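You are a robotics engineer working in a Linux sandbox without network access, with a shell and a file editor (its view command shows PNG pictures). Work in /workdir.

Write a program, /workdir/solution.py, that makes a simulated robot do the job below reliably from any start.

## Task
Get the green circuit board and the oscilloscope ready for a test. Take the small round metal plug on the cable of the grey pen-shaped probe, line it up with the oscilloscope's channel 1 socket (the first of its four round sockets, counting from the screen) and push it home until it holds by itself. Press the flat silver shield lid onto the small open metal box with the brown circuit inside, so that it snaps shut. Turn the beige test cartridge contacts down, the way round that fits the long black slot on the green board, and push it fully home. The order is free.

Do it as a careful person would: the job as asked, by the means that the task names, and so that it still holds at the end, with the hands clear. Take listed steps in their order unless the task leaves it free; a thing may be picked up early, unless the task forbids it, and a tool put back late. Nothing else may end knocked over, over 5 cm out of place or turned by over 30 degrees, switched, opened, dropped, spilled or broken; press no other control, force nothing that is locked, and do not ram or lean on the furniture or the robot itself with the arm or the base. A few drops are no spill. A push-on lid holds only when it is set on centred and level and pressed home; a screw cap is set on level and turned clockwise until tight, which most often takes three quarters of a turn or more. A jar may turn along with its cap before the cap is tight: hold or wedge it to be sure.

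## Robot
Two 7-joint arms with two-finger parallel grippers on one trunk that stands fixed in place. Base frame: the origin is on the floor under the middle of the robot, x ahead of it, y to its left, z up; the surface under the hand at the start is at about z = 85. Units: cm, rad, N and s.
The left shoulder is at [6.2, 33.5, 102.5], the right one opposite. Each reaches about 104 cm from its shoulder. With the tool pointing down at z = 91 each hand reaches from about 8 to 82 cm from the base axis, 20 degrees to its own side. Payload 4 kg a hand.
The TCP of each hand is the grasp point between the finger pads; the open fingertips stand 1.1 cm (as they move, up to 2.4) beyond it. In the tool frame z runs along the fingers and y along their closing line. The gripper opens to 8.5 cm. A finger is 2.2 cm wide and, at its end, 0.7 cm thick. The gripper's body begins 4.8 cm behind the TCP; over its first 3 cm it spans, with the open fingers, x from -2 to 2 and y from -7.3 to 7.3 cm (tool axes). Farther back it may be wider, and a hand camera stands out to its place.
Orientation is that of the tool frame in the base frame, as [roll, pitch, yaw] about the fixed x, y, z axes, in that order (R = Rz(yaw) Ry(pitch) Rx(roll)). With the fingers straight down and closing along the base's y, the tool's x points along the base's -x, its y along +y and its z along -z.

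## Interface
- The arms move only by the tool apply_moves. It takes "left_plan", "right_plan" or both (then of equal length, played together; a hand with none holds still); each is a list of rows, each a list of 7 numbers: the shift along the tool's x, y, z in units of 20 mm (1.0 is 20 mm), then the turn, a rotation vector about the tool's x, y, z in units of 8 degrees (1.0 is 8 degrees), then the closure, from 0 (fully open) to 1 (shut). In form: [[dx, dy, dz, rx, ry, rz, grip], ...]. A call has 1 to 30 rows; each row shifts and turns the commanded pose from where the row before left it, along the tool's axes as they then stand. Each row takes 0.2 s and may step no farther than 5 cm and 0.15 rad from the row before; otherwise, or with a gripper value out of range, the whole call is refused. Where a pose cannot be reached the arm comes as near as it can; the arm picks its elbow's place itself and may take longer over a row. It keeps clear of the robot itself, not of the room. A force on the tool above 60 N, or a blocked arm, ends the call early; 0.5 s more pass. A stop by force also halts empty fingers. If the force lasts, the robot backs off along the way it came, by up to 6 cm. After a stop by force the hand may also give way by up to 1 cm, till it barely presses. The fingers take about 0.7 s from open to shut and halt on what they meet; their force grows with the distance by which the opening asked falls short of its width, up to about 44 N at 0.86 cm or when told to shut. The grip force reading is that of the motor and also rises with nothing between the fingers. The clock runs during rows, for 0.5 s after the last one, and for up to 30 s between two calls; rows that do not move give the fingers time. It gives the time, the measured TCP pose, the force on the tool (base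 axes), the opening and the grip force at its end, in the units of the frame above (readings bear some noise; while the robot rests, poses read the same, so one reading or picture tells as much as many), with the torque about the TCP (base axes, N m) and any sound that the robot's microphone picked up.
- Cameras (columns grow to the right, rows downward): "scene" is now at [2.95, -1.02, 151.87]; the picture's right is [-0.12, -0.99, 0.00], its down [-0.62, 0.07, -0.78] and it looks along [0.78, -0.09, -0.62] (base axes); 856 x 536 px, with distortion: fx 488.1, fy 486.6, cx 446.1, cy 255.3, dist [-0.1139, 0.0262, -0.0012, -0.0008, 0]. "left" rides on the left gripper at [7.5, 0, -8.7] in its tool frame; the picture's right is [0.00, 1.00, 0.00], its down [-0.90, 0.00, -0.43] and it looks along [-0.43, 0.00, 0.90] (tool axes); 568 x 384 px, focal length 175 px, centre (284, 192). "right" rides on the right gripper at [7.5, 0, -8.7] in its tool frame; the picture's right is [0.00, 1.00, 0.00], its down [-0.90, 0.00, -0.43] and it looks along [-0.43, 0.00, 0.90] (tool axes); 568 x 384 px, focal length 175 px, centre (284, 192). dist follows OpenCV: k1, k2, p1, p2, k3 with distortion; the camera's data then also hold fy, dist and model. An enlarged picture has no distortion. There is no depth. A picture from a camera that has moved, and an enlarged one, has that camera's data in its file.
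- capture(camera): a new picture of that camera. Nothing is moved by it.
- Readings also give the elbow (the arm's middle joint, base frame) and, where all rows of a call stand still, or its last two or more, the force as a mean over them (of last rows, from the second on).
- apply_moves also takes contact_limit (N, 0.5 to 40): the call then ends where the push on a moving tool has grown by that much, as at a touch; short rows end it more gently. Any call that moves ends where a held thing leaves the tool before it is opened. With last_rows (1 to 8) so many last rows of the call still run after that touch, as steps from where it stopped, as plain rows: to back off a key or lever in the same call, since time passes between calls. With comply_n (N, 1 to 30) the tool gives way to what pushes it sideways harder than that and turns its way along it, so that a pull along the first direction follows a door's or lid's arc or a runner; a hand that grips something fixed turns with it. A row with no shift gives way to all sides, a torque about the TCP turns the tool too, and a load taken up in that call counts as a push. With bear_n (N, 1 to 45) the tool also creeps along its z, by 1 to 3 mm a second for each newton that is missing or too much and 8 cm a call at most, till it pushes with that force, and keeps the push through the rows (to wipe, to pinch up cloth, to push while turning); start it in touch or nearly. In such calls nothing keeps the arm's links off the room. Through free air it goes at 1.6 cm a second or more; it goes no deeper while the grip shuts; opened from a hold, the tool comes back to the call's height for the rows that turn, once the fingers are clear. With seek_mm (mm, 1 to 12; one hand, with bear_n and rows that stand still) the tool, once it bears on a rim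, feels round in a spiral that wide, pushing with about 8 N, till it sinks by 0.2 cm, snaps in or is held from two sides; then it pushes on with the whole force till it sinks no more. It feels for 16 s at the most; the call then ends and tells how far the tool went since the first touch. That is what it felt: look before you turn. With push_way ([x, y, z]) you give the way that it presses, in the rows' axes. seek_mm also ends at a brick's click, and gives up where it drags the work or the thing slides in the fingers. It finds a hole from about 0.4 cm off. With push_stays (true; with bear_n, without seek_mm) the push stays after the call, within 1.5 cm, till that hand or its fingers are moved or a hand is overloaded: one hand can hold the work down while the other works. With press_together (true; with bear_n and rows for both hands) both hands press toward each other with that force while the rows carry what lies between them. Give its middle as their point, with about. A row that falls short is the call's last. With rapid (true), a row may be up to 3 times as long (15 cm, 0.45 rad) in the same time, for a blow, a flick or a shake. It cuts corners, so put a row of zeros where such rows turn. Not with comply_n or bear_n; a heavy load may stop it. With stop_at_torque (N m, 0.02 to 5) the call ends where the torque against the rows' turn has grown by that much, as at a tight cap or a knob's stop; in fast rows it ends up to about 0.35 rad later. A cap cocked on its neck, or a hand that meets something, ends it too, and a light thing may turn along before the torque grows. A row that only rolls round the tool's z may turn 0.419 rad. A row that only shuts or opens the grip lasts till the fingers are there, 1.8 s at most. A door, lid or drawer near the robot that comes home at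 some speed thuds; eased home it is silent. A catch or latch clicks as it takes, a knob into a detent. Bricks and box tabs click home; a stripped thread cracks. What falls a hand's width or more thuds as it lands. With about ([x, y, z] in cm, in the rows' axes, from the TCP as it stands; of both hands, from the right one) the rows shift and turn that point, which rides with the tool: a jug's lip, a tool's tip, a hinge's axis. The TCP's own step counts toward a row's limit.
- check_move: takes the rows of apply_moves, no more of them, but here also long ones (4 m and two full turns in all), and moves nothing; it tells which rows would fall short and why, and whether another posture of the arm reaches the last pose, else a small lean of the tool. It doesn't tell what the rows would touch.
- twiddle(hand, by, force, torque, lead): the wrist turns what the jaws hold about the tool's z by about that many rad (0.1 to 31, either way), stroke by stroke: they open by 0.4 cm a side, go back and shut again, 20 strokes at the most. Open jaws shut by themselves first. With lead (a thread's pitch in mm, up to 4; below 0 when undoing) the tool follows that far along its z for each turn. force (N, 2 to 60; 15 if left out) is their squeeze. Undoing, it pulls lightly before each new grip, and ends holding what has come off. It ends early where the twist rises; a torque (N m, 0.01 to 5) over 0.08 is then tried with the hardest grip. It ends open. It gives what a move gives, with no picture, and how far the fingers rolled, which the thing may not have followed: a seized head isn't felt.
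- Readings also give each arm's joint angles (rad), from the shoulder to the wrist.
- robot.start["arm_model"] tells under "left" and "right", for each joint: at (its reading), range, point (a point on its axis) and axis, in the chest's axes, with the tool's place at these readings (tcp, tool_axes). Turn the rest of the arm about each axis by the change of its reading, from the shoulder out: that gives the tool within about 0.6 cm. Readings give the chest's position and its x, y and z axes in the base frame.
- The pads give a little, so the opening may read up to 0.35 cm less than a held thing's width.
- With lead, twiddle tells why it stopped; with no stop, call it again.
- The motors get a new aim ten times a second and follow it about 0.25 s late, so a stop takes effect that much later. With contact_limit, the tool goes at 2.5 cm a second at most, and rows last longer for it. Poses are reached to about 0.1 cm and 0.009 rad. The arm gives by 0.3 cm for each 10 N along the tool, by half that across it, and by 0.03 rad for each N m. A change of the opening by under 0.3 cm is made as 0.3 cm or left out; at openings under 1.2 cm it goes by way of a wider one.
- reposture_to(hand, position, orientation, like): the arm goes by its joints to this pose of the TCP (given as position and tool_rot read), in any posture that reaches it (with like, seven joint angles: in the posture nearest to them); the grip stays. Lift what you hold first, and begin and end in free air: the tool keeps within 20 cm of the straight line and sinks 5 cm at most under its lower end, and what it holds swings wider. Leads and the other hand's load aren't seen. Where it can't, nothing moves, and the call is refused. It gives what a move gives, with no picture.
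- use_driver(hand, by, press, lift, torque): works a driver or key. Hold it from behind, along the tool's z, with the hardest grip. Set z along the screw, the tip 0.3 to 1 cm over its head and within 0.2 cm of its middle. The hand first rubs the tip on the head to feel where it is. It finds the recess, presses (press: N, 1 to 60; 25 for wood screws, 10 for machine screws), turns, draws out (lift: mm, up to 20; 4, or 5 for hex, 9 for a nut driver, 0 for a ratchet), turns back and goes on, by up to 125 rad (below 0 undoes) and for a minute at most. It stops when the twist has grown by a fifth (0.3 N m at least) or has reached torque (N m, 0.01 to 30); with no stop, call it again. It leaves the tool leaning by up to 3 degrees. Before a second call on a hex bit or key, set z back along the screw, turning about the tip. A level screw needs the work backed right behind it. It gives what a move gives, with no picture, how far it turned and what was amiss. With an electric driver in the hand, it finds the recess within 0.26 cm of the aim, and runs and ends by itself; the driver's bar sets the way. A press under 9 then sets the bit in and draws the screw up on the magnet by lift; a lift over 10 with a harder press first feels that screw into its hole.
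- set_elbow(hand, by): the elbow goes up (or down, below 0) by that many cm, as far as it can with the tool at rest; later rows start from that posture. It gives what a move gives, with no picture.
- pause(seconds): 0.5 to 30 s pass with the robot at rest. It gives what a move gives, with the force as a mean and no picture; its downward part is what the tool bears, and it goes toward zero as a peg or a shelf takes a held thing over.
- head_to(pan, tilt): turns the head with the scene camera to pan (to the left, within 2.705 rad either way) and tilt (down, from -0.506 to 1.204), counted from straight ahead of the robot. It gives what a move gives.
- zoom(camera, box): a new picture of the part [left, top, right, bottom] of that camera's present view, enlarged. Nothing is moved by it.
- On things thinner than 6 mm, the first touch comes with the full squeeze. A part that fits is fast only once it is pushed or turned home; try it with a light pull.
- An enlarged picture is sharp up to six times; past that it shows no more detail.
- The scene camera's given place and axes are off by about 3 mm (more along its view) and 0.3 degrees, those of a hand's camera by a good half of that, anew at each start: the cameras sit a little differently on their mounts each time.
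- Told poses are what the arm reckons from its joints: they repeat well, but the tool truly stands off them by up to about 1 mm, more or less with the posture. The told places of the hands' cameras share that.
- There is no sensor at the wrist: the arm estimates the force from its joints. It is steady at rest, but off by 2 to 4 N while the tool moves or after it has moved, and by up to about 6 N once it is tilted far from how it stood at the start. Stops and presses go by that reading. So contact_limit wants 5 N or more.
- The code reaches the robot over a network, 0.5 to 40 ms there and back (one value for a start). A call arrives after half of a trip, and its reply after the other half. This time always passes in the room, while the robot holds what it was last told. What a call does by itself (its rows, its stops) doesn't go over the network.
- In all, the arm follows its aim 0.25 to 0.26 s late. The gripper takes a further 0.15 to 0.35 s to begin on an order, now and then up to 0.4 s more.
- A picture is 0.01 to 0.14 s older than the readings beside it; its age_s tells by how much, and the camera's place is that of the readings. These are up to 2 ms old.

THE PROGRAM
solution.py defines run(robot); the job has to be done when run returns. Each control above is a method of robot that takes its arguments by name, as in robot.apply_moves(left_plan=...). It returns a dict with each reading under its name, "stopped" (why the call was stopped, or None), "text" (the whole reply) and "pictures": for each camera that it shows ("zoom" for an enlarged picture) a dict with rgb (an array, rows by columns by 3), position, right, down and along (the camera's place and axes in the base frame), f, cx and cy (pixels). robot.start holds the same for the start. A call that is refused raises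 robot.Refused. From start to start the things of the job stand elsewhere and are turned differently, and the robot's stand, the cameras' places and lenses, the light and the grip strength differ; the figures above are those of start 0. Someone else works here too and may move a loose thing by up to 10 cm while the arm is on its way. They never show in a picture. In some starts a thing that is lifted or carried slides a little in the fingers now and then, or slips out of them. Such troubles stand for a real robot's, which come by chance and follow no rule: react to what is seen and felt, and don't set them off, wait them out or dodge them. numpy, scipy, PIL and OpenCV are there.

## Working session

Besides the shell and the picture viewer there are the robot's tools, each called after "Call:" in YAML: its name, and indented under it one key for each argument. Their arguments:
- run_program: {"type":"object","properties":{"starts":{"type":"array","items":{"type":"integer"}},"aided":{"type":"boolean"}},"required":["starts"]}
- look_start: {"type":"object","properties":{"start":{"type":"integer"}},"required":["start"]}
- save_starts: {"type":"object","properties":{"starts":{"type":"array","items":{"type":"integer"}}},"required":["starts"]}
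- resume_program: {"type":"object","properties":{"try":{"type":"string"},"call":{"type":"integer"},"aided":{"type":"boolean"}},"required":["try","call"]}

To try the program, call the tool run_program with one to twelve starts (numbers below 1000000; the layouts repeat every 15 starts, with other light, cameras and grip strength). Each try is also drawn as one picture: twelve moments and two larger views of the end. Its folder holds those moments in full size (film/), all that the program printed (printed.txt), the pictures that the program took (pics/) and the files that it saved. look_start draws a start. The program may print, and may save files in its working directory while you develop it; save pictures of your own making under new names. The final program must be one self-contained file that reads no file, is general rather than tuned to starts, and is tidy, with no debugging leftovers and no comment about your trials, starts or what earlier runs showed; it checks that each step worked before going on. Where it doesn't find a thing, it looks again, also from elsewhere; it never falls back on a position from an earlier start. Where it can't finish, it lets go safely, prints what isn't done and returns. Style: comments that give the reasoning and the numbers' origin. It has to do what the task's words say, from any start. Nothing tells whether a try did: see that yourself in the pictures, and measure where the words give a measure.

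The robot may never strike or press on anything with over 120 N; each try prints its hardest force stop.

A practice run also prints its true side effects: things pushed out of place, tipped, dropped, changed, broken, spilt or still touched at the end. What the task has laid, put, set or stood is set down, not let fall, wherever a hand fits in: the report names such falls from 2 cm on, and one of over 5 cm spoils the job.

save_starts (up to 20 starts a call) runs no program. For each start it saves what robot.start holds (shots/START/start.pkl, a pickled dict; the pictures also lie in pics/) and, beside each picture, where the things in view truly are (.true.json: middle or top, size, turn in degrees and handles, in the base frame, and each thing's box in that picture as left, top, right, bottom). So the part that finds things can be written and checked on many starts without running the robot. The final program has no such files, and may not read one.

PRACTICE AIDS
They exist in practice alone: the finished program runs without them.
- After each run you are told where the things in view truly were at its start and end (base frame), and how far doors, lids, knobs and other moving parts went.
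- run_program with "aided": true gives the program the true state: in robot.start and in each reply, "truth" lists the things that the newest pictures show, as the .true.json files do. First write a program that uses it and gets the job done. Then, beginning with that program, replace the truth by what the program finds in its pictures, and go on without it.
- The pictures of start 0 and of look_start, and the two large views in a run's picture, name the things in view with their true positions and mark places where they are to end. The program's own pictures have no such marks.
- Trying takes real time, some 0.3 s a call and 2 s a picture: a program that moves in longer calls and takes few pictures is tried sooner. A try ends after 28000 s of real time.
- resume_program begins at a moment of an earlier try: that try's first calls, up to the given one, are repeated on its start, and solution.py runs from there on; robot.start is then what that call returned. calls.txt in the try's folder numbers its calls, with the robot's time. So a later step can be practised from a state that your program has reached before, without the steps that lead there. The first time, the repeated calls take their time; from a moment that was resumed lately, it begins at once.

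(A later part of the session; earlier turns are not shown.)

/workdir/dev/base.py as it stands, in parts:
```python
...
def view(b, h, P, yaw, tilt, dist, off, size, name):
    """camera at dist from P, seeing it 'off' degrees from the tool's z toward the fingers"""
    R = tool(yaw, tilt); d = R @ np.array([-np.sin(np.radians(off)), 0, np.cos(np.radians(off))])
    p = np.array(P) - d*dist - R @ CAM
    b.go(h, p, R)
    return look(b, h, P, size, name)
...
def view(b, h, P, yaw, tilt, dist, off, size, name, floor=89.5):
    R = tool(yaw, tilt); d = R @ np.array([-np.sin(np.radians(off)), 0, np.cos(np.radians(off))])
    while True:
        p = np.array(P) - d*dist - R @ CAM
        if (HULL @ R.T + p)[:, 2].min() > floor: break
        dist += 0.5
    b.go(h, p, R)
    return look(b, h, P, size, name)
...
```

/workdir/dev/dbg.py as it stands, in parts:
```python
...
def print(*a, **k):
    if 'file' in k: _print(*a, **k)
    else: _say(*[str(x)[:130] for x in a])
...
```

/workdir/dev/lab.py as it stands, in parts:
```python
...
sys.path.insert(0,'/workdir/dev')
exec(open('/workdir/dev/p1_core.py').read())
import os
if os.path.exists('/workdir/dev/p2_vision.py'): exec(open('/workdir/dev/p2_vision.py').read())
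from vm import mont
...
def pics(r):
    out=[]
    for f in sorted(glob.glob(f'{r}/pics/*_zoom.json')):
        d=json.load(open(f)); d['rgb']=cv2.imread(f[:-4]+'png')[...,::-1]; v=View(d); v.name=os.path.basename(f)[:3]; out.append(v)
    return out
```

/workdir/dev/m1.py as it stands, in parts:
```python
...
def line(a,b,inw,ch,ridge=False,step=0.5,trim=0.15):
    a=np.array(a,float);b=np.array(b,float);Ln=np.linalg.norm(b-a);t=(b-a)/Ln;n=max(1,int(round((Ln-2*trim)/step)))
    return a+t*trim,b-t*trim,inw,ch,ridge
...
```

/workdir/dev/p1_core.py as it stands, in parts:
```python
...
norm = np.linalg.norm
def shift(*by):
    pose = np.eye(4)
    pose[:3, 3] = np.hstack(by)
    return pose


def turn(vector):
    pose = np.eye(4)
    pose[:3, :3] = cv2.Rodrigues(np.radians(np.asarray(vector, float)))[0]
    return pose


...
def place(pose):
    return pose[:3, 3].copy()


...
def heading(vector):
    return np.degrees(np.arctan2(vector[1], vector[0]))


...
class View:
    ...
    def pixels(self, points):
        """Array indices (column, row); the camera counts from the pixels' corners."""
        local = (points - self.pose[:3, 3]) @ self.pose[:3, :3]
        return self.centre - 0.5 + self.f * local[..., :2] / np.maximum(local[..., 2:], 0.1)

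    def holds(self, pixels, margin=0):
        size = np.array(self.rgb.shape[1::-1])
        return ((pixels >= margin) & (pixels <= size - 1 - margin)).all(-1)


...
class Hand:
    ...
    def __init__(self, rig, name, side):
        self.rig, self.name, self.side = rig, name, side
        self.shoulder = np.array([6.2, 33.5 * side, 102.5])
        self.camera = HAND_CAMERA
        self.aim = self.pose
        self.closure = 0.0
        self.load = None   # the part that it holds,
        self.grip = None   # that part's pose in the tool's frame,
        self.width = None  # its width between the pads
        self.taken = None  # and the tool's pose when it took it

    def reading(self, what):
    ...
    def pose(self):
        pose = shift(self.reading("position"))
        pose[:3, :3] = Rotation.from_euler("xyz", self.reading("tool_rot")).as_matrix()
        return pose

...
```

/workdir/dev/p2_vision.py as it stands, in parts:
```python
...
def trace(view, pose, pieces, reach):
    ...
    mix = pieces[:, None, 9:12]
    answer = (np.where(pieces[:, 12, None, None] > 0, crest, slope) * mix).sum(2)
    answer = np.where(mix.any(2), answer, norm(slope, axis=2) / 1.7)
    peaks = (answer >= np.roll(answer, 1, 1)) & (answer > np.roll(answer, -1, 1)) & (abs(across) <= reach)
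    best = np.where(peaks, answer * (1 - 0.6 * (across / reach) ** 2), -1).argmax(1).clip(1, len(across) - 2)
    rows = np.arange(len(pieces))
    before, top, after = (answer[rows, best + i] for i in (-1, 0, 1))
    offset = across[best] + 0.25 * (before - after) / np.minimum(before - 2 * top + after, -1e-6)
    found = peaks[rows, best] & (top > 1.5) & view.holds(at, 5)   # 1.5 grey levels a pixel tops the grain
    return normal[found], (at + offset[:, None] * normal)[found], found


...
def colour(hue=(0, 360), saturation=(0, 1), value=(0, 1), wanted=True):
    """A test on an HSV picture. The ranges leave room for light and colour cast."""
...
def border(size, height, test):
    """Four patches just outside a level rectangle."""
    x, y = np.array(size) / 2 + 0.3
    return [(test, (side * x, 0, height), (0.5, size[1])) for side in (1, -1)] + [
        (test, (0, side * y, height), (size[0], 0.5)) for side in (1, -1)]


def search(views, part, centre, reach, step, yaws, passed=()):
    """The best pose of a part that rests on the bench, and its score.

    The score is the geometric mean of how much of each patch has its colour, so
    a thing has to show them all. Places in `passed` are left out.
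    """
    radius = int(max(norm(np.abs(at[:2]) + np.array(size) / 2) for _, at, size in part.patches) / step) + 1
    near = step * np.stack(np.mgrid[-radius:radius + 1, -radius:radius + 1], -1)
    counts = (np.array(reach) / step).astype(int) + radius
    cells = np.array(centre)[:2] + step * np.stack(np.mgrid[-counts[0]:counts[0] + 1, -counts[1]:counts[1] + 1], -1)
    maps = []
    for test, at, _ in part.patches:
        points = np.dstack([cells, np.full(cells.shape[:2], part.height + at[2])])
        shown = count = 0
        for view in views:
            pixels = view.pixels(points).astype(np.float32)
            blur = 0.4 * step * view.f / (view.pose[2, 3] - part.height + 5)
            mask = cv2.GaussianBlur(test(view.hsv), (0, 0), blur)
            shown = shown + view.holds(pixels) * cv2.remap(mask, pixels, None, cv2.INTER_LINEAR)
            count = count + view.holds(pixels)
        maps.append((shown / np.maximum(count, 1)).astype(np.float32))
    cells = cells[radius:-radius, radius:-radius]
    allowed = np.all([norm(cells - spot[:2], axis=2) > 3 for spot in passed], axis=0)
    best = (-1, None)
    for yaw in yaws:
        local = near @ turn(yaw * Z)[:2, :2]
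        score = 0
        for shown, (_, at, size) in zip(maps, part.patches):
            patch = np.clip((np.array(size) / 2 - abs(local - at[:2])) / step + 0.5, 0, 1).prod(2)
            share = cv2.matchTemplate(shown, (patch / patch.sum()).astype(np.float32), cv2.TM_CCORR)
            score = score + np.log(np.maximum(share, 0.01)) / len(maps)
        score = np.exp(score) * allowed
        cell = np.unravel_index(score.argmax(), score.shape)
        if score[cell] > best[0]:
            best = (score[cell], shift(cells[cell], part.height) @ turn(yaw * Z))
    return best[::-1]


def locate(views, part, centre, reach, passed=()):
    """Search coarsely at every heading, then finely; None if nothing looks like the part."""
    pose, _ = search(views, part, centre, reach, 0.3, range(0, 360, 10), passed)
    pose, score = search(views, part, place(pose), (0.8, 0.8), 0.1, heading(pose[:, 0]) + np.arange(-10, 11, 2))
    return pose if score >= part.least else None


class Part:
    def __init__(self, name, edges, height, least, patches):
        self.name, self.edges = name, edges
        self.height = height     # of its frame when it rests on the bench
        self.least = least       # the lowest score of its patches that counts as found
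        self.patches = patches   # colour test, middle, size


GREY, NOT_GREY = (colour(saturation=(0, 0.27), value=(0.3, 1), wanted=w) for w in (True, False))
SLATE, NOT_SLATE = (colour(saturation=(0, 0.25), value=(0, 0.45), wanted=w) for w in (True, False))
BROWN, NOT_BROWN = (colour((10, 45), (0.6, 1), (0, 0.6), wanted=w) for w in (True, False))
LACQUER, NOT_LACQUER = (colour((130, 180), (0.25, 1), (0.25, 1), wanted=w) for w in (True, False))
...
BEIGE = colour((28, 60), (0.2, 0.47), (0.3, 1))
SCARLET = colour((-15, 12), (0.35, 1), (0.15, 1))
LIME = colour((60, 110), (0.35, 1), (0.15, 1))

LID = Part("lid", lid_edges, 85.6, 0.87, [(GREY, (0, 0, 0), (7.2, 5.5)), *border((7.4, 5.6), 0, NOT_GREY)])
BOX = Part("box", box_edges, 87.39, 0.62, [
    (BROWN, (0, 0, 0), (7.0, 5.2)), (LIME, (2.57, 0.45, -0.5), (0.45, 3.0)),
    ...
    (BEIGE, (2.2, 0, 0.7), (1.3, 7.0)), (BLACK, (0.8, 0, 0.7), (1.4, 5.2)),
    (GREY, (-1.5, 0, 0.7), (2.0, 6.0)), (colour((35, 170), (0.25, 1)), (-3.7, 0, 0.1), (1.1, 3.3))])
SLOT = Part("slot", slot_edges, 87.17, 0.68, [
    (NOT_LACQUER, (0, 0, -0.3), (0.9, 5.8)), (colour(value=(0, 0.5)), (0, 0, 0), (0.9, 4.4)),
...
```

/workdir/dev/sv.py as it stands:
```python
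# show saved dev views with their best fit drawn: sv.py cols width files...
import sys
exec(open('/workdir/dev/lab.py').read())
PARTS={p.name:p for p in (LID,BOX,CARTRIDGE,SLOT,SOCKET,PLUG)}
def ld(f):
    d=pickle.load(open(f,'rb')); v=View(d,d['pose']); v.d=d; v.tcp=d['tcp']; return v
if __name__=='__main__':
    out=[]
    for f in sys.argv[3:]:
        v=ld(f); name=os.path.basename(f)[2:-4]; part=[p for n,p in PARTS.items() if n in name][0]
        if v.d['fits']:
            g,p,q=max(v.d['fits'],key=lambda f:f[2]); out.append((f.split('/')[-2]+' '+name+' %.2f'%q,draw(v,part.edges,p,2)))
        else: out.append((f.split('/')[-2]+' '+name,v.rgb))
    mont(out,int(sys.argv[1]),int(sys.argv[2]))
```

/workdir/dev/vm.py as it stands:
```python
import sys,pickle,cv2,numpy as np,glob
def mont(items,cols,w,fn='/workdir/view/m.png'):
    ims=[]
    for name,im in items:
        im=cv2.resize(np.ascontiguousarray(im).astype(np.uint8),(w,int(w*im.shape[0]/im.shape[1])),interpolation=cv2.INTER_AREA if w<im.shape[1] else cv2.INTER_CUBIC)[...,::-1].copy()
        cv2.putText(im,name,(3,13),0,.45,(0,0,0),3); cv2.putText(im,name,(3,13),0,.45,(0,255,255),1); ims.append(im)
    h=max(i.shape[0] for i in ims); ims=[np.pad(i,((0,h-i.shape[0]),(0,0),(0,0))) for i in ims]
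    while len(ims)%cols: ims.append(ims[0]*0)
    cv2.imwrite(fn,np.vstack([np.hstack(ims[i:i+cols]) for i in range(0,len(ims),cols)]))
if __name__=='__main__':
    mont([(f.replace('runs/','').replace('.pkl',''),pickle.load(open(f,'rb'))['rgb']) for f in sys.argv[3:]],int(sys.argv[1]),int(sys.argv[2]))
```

```bash
cd /workdir/runs; cat > /workdir/dev/h6.py <<'E'
exec(open('/workdir/dev/sv.py').read().split("if __name__")[0])
out=[]
for r,at in (('022_start50',(72.5,32.6)),('022_start47',(72.5,32.6)),('022_start54',(72.5,37.5)),('022_start48',(72.5,37.5)),('022_start48',(50,-14))):
    tiles=[v for v in pics(r) if v.pose[2,3]>140][:6]
    v=min(tiles,key=lambda v:norm(v.pixels(np.r_[at,85.6])-v.centre)); c=v.pixels(np.r_[at,85.6]).astype(int)
    sl=np.s_[max(c[1]-60,0):c[1]+60,max(c[0]-80,0):c[0]+80]
    out+=[(r,v.rgb[sl].astype(np.uint8)),('grey',np.dstack([GREY(v.hsv)[sl]*255]*3).astype(np.uint8))]
    print(v.hsv[c[1],c[0]],v.hsv[c[1],c[0]+50])
v=ld('022_start56/v_09_wide_lid.pkl'); out.append(('56 dropped',v.rgb.astype(np.uint8)))
mont(out,4,400)
E
python3 /workdir/dev/h6.py
```

```text
[347.874   0.03    0.435] [209.138   0.691   0.481]
[106.739   0.019   0.384] [209.489   0.342   0.413]
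[66.07   0.024  0.461] [204.715   0.816   0.71 ]
[56.529  0.036  0.511] [205.881   0.69    0.71 ]
[66.195  0.048  0.401] [61.212  0.074  0.258]
```

View /workdir/view/m.png

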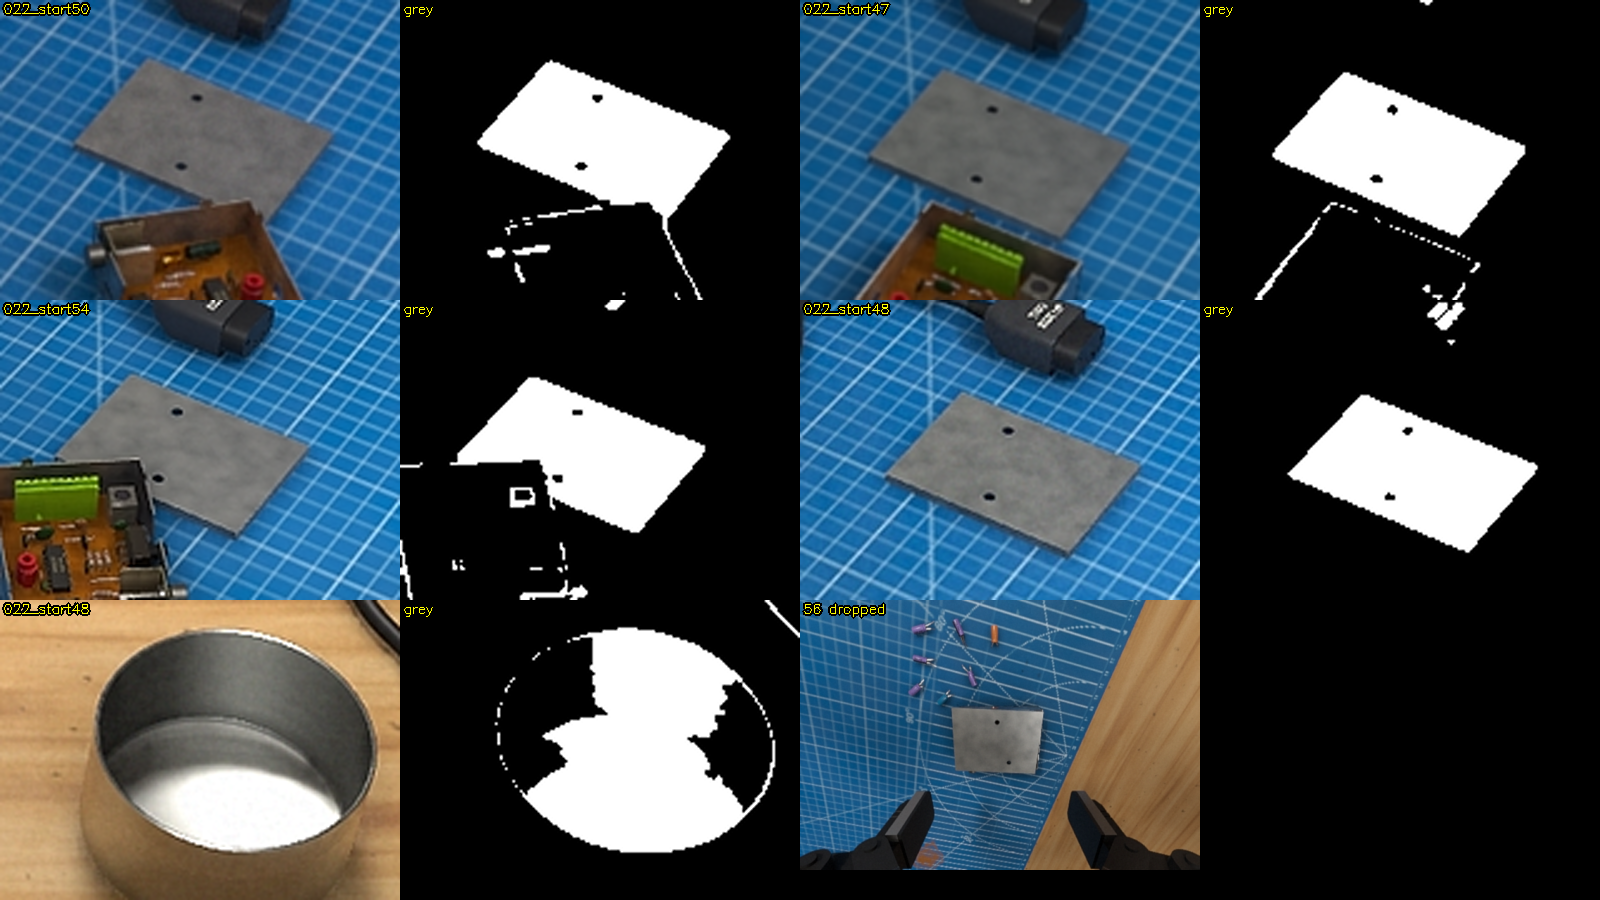

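```bash
cd /workdir/runs; cat > /workdir/dev/h7.py <<'E'
exec(open('/workdir/dev/sv.py').read().split("if __name__")[0])
import copy
COL=colour(saturation=(.27,1))
L2=Part('lid',lid_edges,85.6,.8,[*[(GREY,(x,y,0),(3.5,2.65)) for x in (-1.8,1.8) for y in (-1.38,1.38)],*border((7.5,5.7),0,COL)])
for r in sorted(glob.glob('/workdir/runs/022_*')):
    tiles=[v for v in pics(r) if v.pose[2,3]>140][:6]
    s=r[-7:]
    if '50' in s:
        for v in tiles:
            if v.holds(v.pixels(np.array((72.5,32.6,85.6))),-40): print(v.name, v.pixels(np.array((72.5,32.6,85.6))), search([v],LID,(72.5,32.6),(2,2),.1,[88,90,92]))
    for part in (L2,):
        for lift in (0,2.2):
            p=copy.copy(part); p.height+=lift; passed=[]
            for k in range(3):
                pose,_=search(tiles,p,(64,0),(32,75),.3,range(0,180,10),passed)
                pose,sc=search(tiles,p,place(pose),(.8,.8),.1,heading(pose[:,0])+np.arange(-10,11,2)); passed.append(place(pose))
                s+=' %.2f(%.0f,%.0f)'%(sc,*place(pose)[:2])
            s+=' |'
    print(s,flush=True)
E
time python3 /workdir/dev/h7.py
```

```text
start34 0.98(72,37) 0.72(87,49) 0.64(90,-12) | 0.97(70,36) 0.75(84,48) 0.68(94,20) |
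start47 0.96(73,33) 0.66(88,44) 0.64(92,-18) | 0.96(70,32) 0.70(95,16) 0.68(85,43) |
start48 0.99(72,37) 0.74(86,48) 0.67(50,-15) | 0.98(70,36) 0.76(84,47) 0.70(49,-15) |
start49 0.97(73,38) 0.66(88,49) 0.65(95,-21) | 0.97(71,36) 0.68(95,21) 0.66(50,-15) |
014 [ 41.209 379.955] (array([[ 0. , -1. ,  0. , 73.4],
       [ 1. ,  0. ,  0. , 32.4],
       [ 0. ,  0. ,  1. , 85.6],
       [ 0. ,  0. ,  0. ,  1. ]]), np.float32(0.80701333))
016 [618.799 341.952] (array([[ 0. , -1. ,  0. , 73.2],
       [ 1. ,  0. ,  0. , 32.9],
       [ 0. ,  0. ,  1. , 85.6],
       [ 0. ,  0. ,  0. ,  1. ]]), np.float32(0.974003))
018 [625.151 -11.754] (array([[ 0.035, -0.999,  0.   , 70.5  ],
       [ 0.999,  0.035,  0.   , 30.6  ],
       [ 0.   ,  0.   ,  1.   , 85.6  ],
       [ 0.   ,  0.   ,  0.   ,  1.   ]]), np.float32(0.38395992))
020 [32.324 26.955] (array([[-0.035, -0.999,  0.   , 71.9  ],
       [ 0.999, -0.035,  0.   , 30.6  ],
       [ 0.   ,  0.   ,  1.   , 85.6  ],
       [ 0.   ,  0.   ,  0.   ,  1.   ]]), np.float32(0.47833672))
start50 0.92(73,33) 0.66(88,44) 0.64(92,-18) | 0.93(71,32) 0.69(95,15) 0.65(85,43) |
start51 0.98(73,38) 0.78(87,50) 0.66(91,-13) | 0.98(70,37) 0.81(84,48) 0.69(50,-15) |
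start52 0.99(72,38) 0.77(87,49) 0.65(90,-12) | 0.98(70,36) 0.79(84,48) 0.69(94,20) |
start54 0.90(72,38) 0.70(87,50) 0.65(51,-14) | 0.90(70,37) 0.70(94,21) 0.70(84,48) |
start56 0.99(72,43) 0.75(87,55) 0.71(88,53) | 0.97(70,42) 0.78(84,53) 0.67(94,26) |
start57 0.98(73,37) 0.65(92,-13) 0.65(95,-21) | 0.98(70,36) 0.68(94,20) 0.65(95,10) |
start58 0.98(72,37) 0.80(86,48) 0.66(50,-15) | 0.97(70,36) 0.82(83,47) 0.70(49,-15) |
start59 0.98(72,37) 0.69(51,-15) 0.70(72,-1) | 0.98(70,36) 0.72(49,-15) 0.69(94,20) |
real	2m0.812s
user	1m59.205s
sys	0m3.432s
```

```bash
cd /workdir/runs; cat > /workdir/dev/h8.py <<'E'
exec(open('/workdir/dev/sv.py').read().split("if __name__")[0])
out=[]
for r in ('022_start49','022_start47'):
    tiles=[v for v in pics(r) if v.pose[2,3]>140][:6]
    g=np.mgrid[105:15:-.1,80:-80:-.1]; P=np.dstack([g[0],g[1],np.full(g[0].shape,85.1)]); acc=0;cnt=0
    for v in tiles:
        px=v.pixels(P).astype(np.float32); w=np.maximum(np.minimum(px,np.array(v.rgb.shape[1::-1])-1-px).min(-1),0)**3
        acc=acc+w[...,None]*cv2.remap(v.rgb,px,None,cv2.INTER_LINEAR); cnt=cnt+w
    im=(acc/np.maximum(cnt,1e-6)[...,None]).astype(np.uint8).copy()
    for x in range(20,105,10): cv2.putText(im,str(x),(0,int((105-x)*10)),0,.6,(255,255,0),2); cv2.line(im,(30,int((105-x)*10)),(60,int((105-x)*10)),(255,255,0))
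    for y in range(-70,80,10): cv2.putText(im,'|'+str(y),(int((80-y)*10),895),0,.6,(255,255,0),2)
    out.append((r,im))
mont(out,1,1600)
E
python3 /workdir/dev/h8.py
```

```text
(no output)
```

View /workdir/view/m.png

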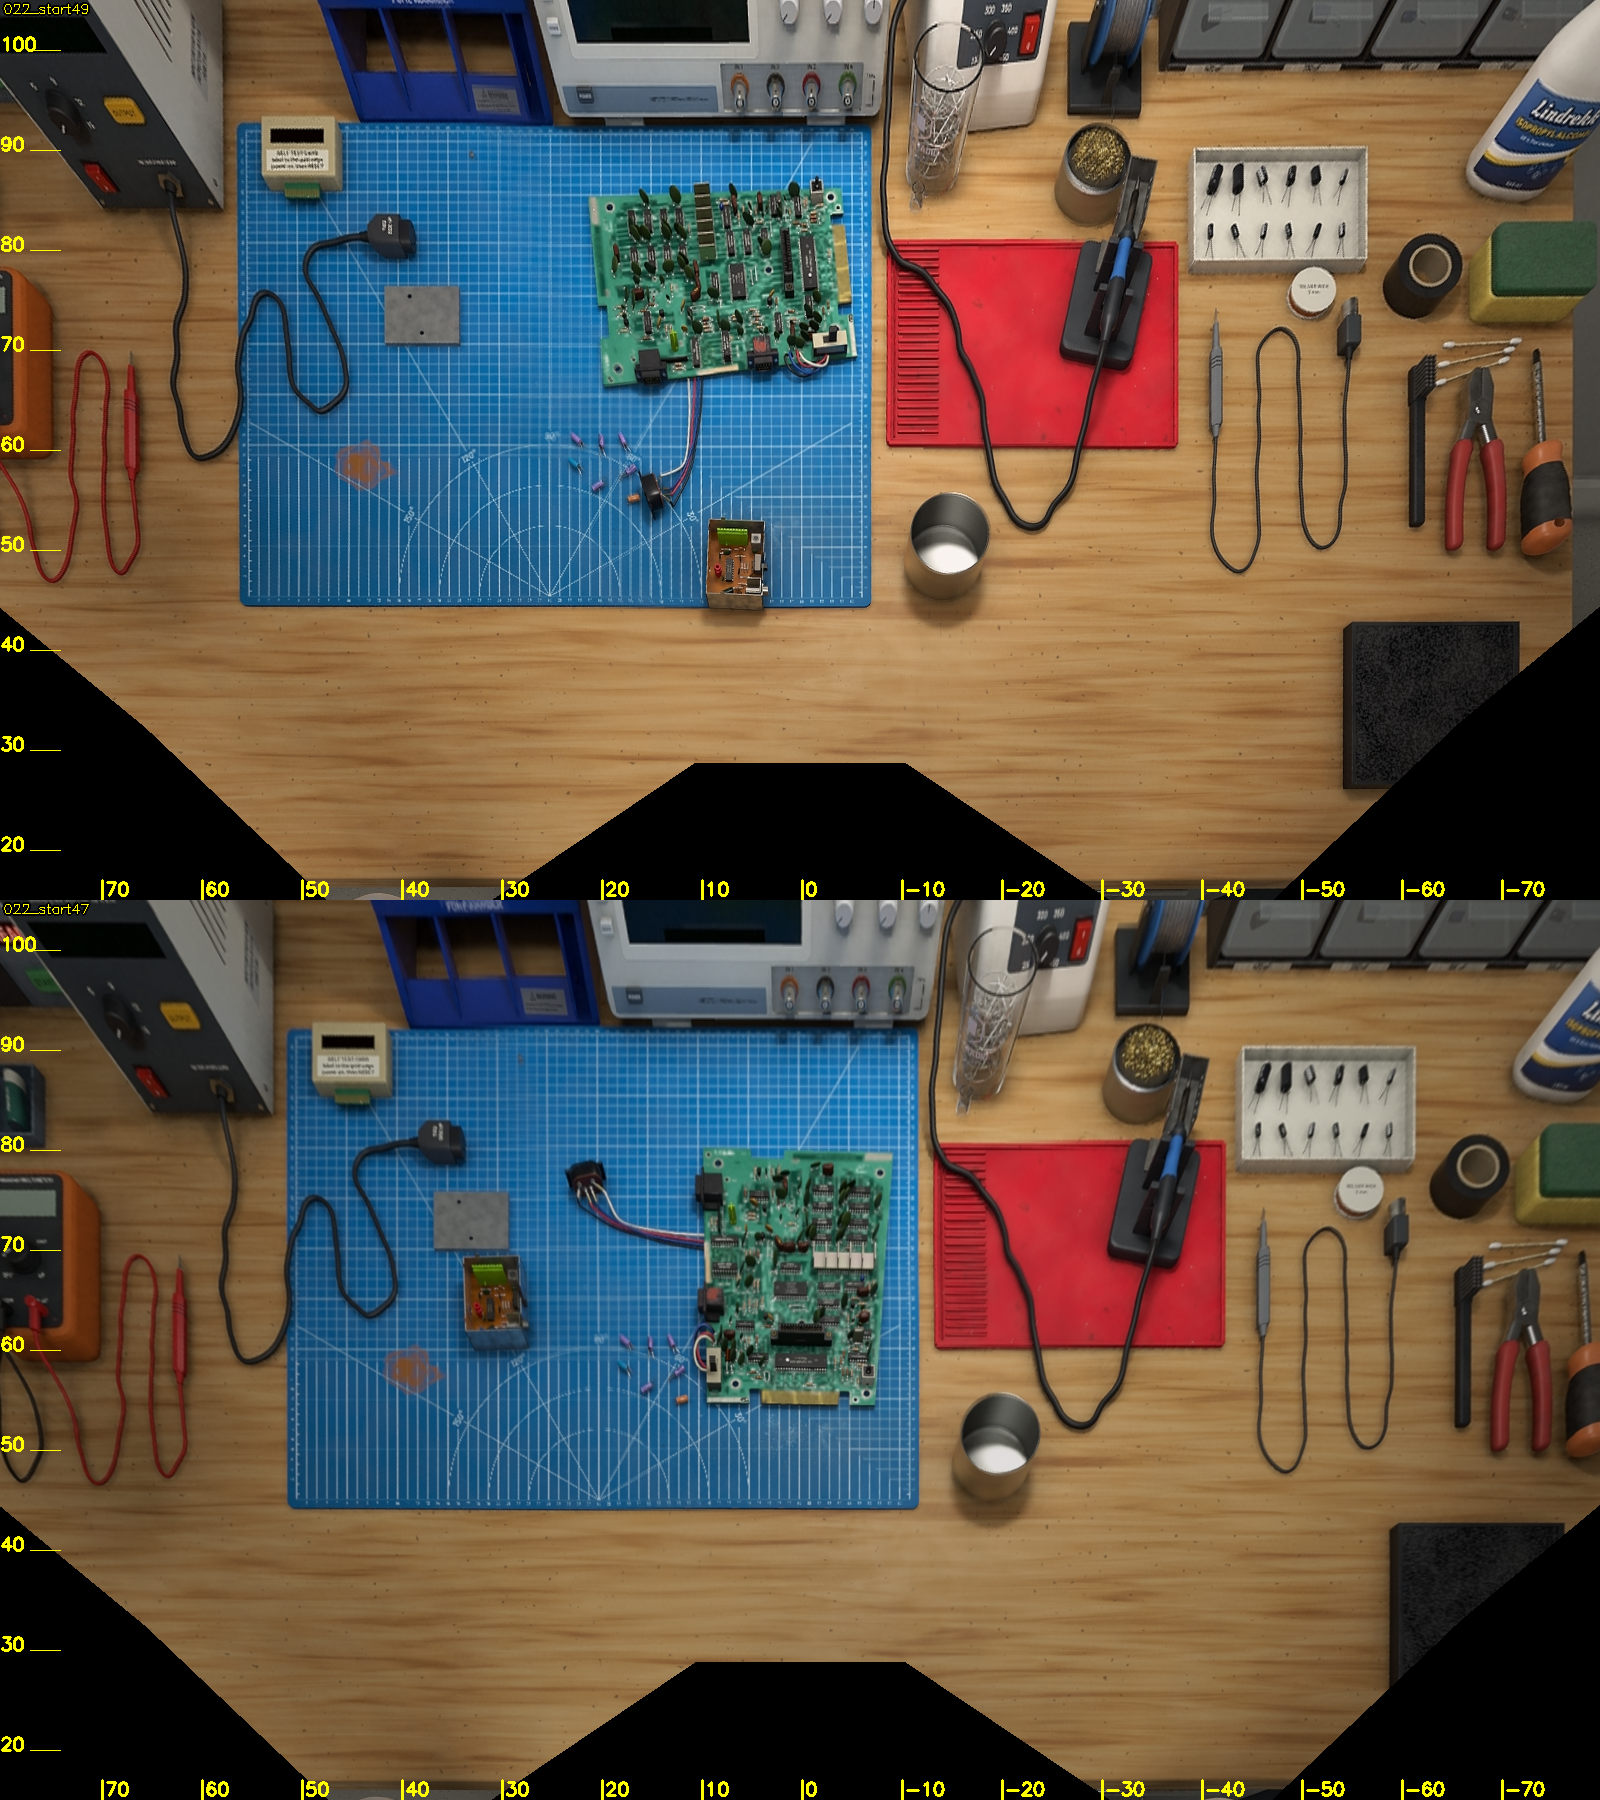

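```bash
cd /workdir && cp dev/p3_job.py dev/p3_job_v4.py && cp dev/p2_vision.py dev/p2_vision_v4.py && cp dev/p1_core.py dev/p1_core_v4.py && python3 - <<'E'
def sub(path,pairs):
    s=open(path).read()
    for a,b in pairs:
        assert s.count(a)==1,(path,a,s.count(a))
        s=s.replace(a,b)
    open(path,'w').write(s)

sub('dev/p1_core.py',[('''    def holds(self, pixels, margin=0):
        size = np.array(self.rgb.shape[1::-1])
        return ((pixels >= margin) & (pixels <= size - 1 - margin)).all(-1)
''','''    def inset(self, pixels):
        """How many pixels inside the picture's border they lie; 0 outside it."""
        return np.minimum(pixels, np.array(self.rgb.shape[1::-1]) - 1 - pixels).min(-1).clip(0)
'''),
('''        self.taken = None  # and the tool's pose when it took it
''','''        self.taken = None  # its pose when the hand took it
        self.slipped = False
'''),
('''        self.width = None  # its width between the pads
''','''        self.width = None  # its width between the pads,
'''),
('''                self.aim = self.pose
                return stopped
''','''                self.aim = self.pose
                self.slipped |= "left the tool" in stopped
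                return stopped
'''),
])

sub('dev/p2_vision.py',[("view.holds(at, 5)   # 1.5 grey levels a pixel tops the grain","(view.inset(at) > 5)   # 1.5 grey levels a pixel tops the grain"),
('''def search(views, part, centre, reach, step, yaws, passed=()):
    """The best pose of a part that rests on the bench, and its score.

    The score is the geometric mean of how much of each patch has its colour, so
    a thing has to show them all. Places in `passed` are left out.
    """
    radius = int(max(norm(np.abs(at[:2]) + np.array(size) / 2) for _, at, size in part.patches) / step) + 1
''','''def search(views, patches, height, centre, reach, step, yaws, passed=()):
    """The best pose of a part that lies level at some height, and its score.

    The score is the geometric mean of how much of each patch has its colour, so
    a thing has to show them all. Places in `passed` are left out.
    """
    radius = int(max(norm(np.abs(at[:2]) + np.array(size) / 2) for _, at, size in patches) / step) + 1
'''),
('''    for test, at, _ in part.patches:
        points = np.dstack([cells, np.full(cells.shape[:2], part.height + at[2])])
        shown = count = 0
''','''    for test, at, _ in patches:
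        points = np.dstack([cells, np.full(cells.shape[:2], height + at[2])])
        shown = weights = 0
'''),
('''(view.pose[2, 3] - part.height + 5)''','''(view.pose[2, 3] - height + 5)'''),
('''            shown = shown + view.holds(pixels) * cv2.remap(mask, pixels, None, cv2.INTER_LINEAR)
            count = count + view.holds(pixels)
        maps.append((shown / np.maximum(count, 1)).astype(np.float32))
''','''            weight = view.inset(pixels) ** 2   # pictures darken toward their borders
            shown = shown + weight * cv2.remap(mask, pixels, None, cv2.INTER_LINEAR)
            weights = weights + weight
        maps.append((shown / np.maximum(weights, 1)).astype(np.float32))
'''),
("in zip(maps, part.patches):","in zip(maps, patches):"),
("shift(cells[cell], part.height) @ turn(yaw * Z))","shift(cells[cell], height) @ turn(yaw * Z))"),
('''def locate(views, part, centre, reach, passed=()):
    """Search coarsely at every heading, then finely; None if nothing looks like the part."""
    pose, _ = search(views, part, centre, reach, 0.3, range(0, 360, 10), passed)
    pose, score = search(views, part, place(pose), (0.8, 0.8), 0.1, heading(pose[:, 0]) + np.arange(-10, 11, 2))
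    return pose if score >= part.least else None


class Part:
    def __init__(self, name, edges, height, least, patches):
        self.name, self.edges = name, edges
        self.height = height     # of its frame when it rests on the bench
        self.least = least       # the lowest score of its patches that counts as found
        self.patches = patches   # colour test, middle, size
''','''def locate(views, part, centre, reach, fallen, passed=()):
    """Search coarsely at every heading, then finely; None if nothing looks like the part.

    One that has fallen may lie on its face or on other things, which are up to
    2.2 cm high, and may look foreshortened.
    """
    found = []
    for roll, patches in ((0, part.patches), (180, fallen and part.back)):
        for height in part.height + np.array([0, 1.1, 2.2] if fallen else [0]) if patches else ():
            pose, _ = search(views, patches, height, centre, reach, 0.3, range(0, 360, 10), passed)
            yaws = heading(pose[:, 0]) + np.arange(-10, 11, 2)
            pose, score = search(views, patches, height, place(pose), (0.8, 0.8), 0.1, yaws)
            found.append((score, pose @ turn(roll * X)))
    score, pose = max(found, key=lambda f: f[0])
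    return pose if score >= part.least - 0.12 * fallen else None


class Part:
    def __init__(self, name, edges, height, least, patches, back=None):
        self.name, self.edges = name, edges
        self.height = height     # of its frame when it rests on the bench
        self.least = least       # the lowest score of its patches that counts as found
        self.patches = patches   # colour test, middle, size
        self.back = back         # its patches when it lies on its face
'''),
('''GREY, NOT_GREY = (colour(saturation=(0, 0.27), value=(0.3, 1), wanted=w) for w in (True, False))
SLATE, NOT_SLATE = (colour(saturation=(0, 0.25), value=(0, 0.45), wanted=w) for w in (True, False))
''','''GREY = colour(saturation=(0, 0.27), value=(0.3, 1))
STEEL = colour(saturation=(0, 0.27), value=(0.2, 1))
COLOURED = colour(saturation=(0.27, 1))
SLATE = colour(saturation=(0, 0.25), value=(0, 0.45))
'''),
('''LID = Part("lid", lid_edges, 85.6, 0.87, [(GREY, (0, 0, 0), (7.2, 5.5)), *border((7.4, 5.6), 0, NOT_GREY)])
''','''TONGUE = (colour((35, 170), (0.25, 1)), (-3.7, 0, 0.1), (1.1, 3.3))   # the cartridge's contacts

LID = Part("lid", lid_edges, 85.6, 0.8, [
    *[(STEEL, (x, y, 0), (3.5, 2.65)) for x in (-1.8, 1.8) for y in (-1.38, 1.38)],
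    *border((7.5, 5.7), 0, COLOURED)])
'''),
('''LIME = colour((60, 110), (0.35, 1), (0.15, 1))

''','''LIME = colour((60, 110), (0.35, 1), (0.15, 1))
'''),
('''    (GREY, (-1.5, 0, 0.7), (2.0, 6.0)), (colour((35, 170), (0.25, 1)), (-3.7, 0, 0.1), (1.1, 3.3))])
''','''    (GREY, (-1.5, 0, 0.7), (2.0, 6.0)), TONGUE], [
    *[(BEIGE, (x, y, 0.7), (2.7, 3.4)) for x in (-1.4, 1.4) for y in (-1.75, 1.75)], TONGUE])
'''),
])
E
grep -n "NOT_SLATE\|NOT_GREY\|holds(" dev/p[123]_*.py dev/dbg.py dev/lab.py | grep -v _v[0-9]
```

```text
(no output)
```

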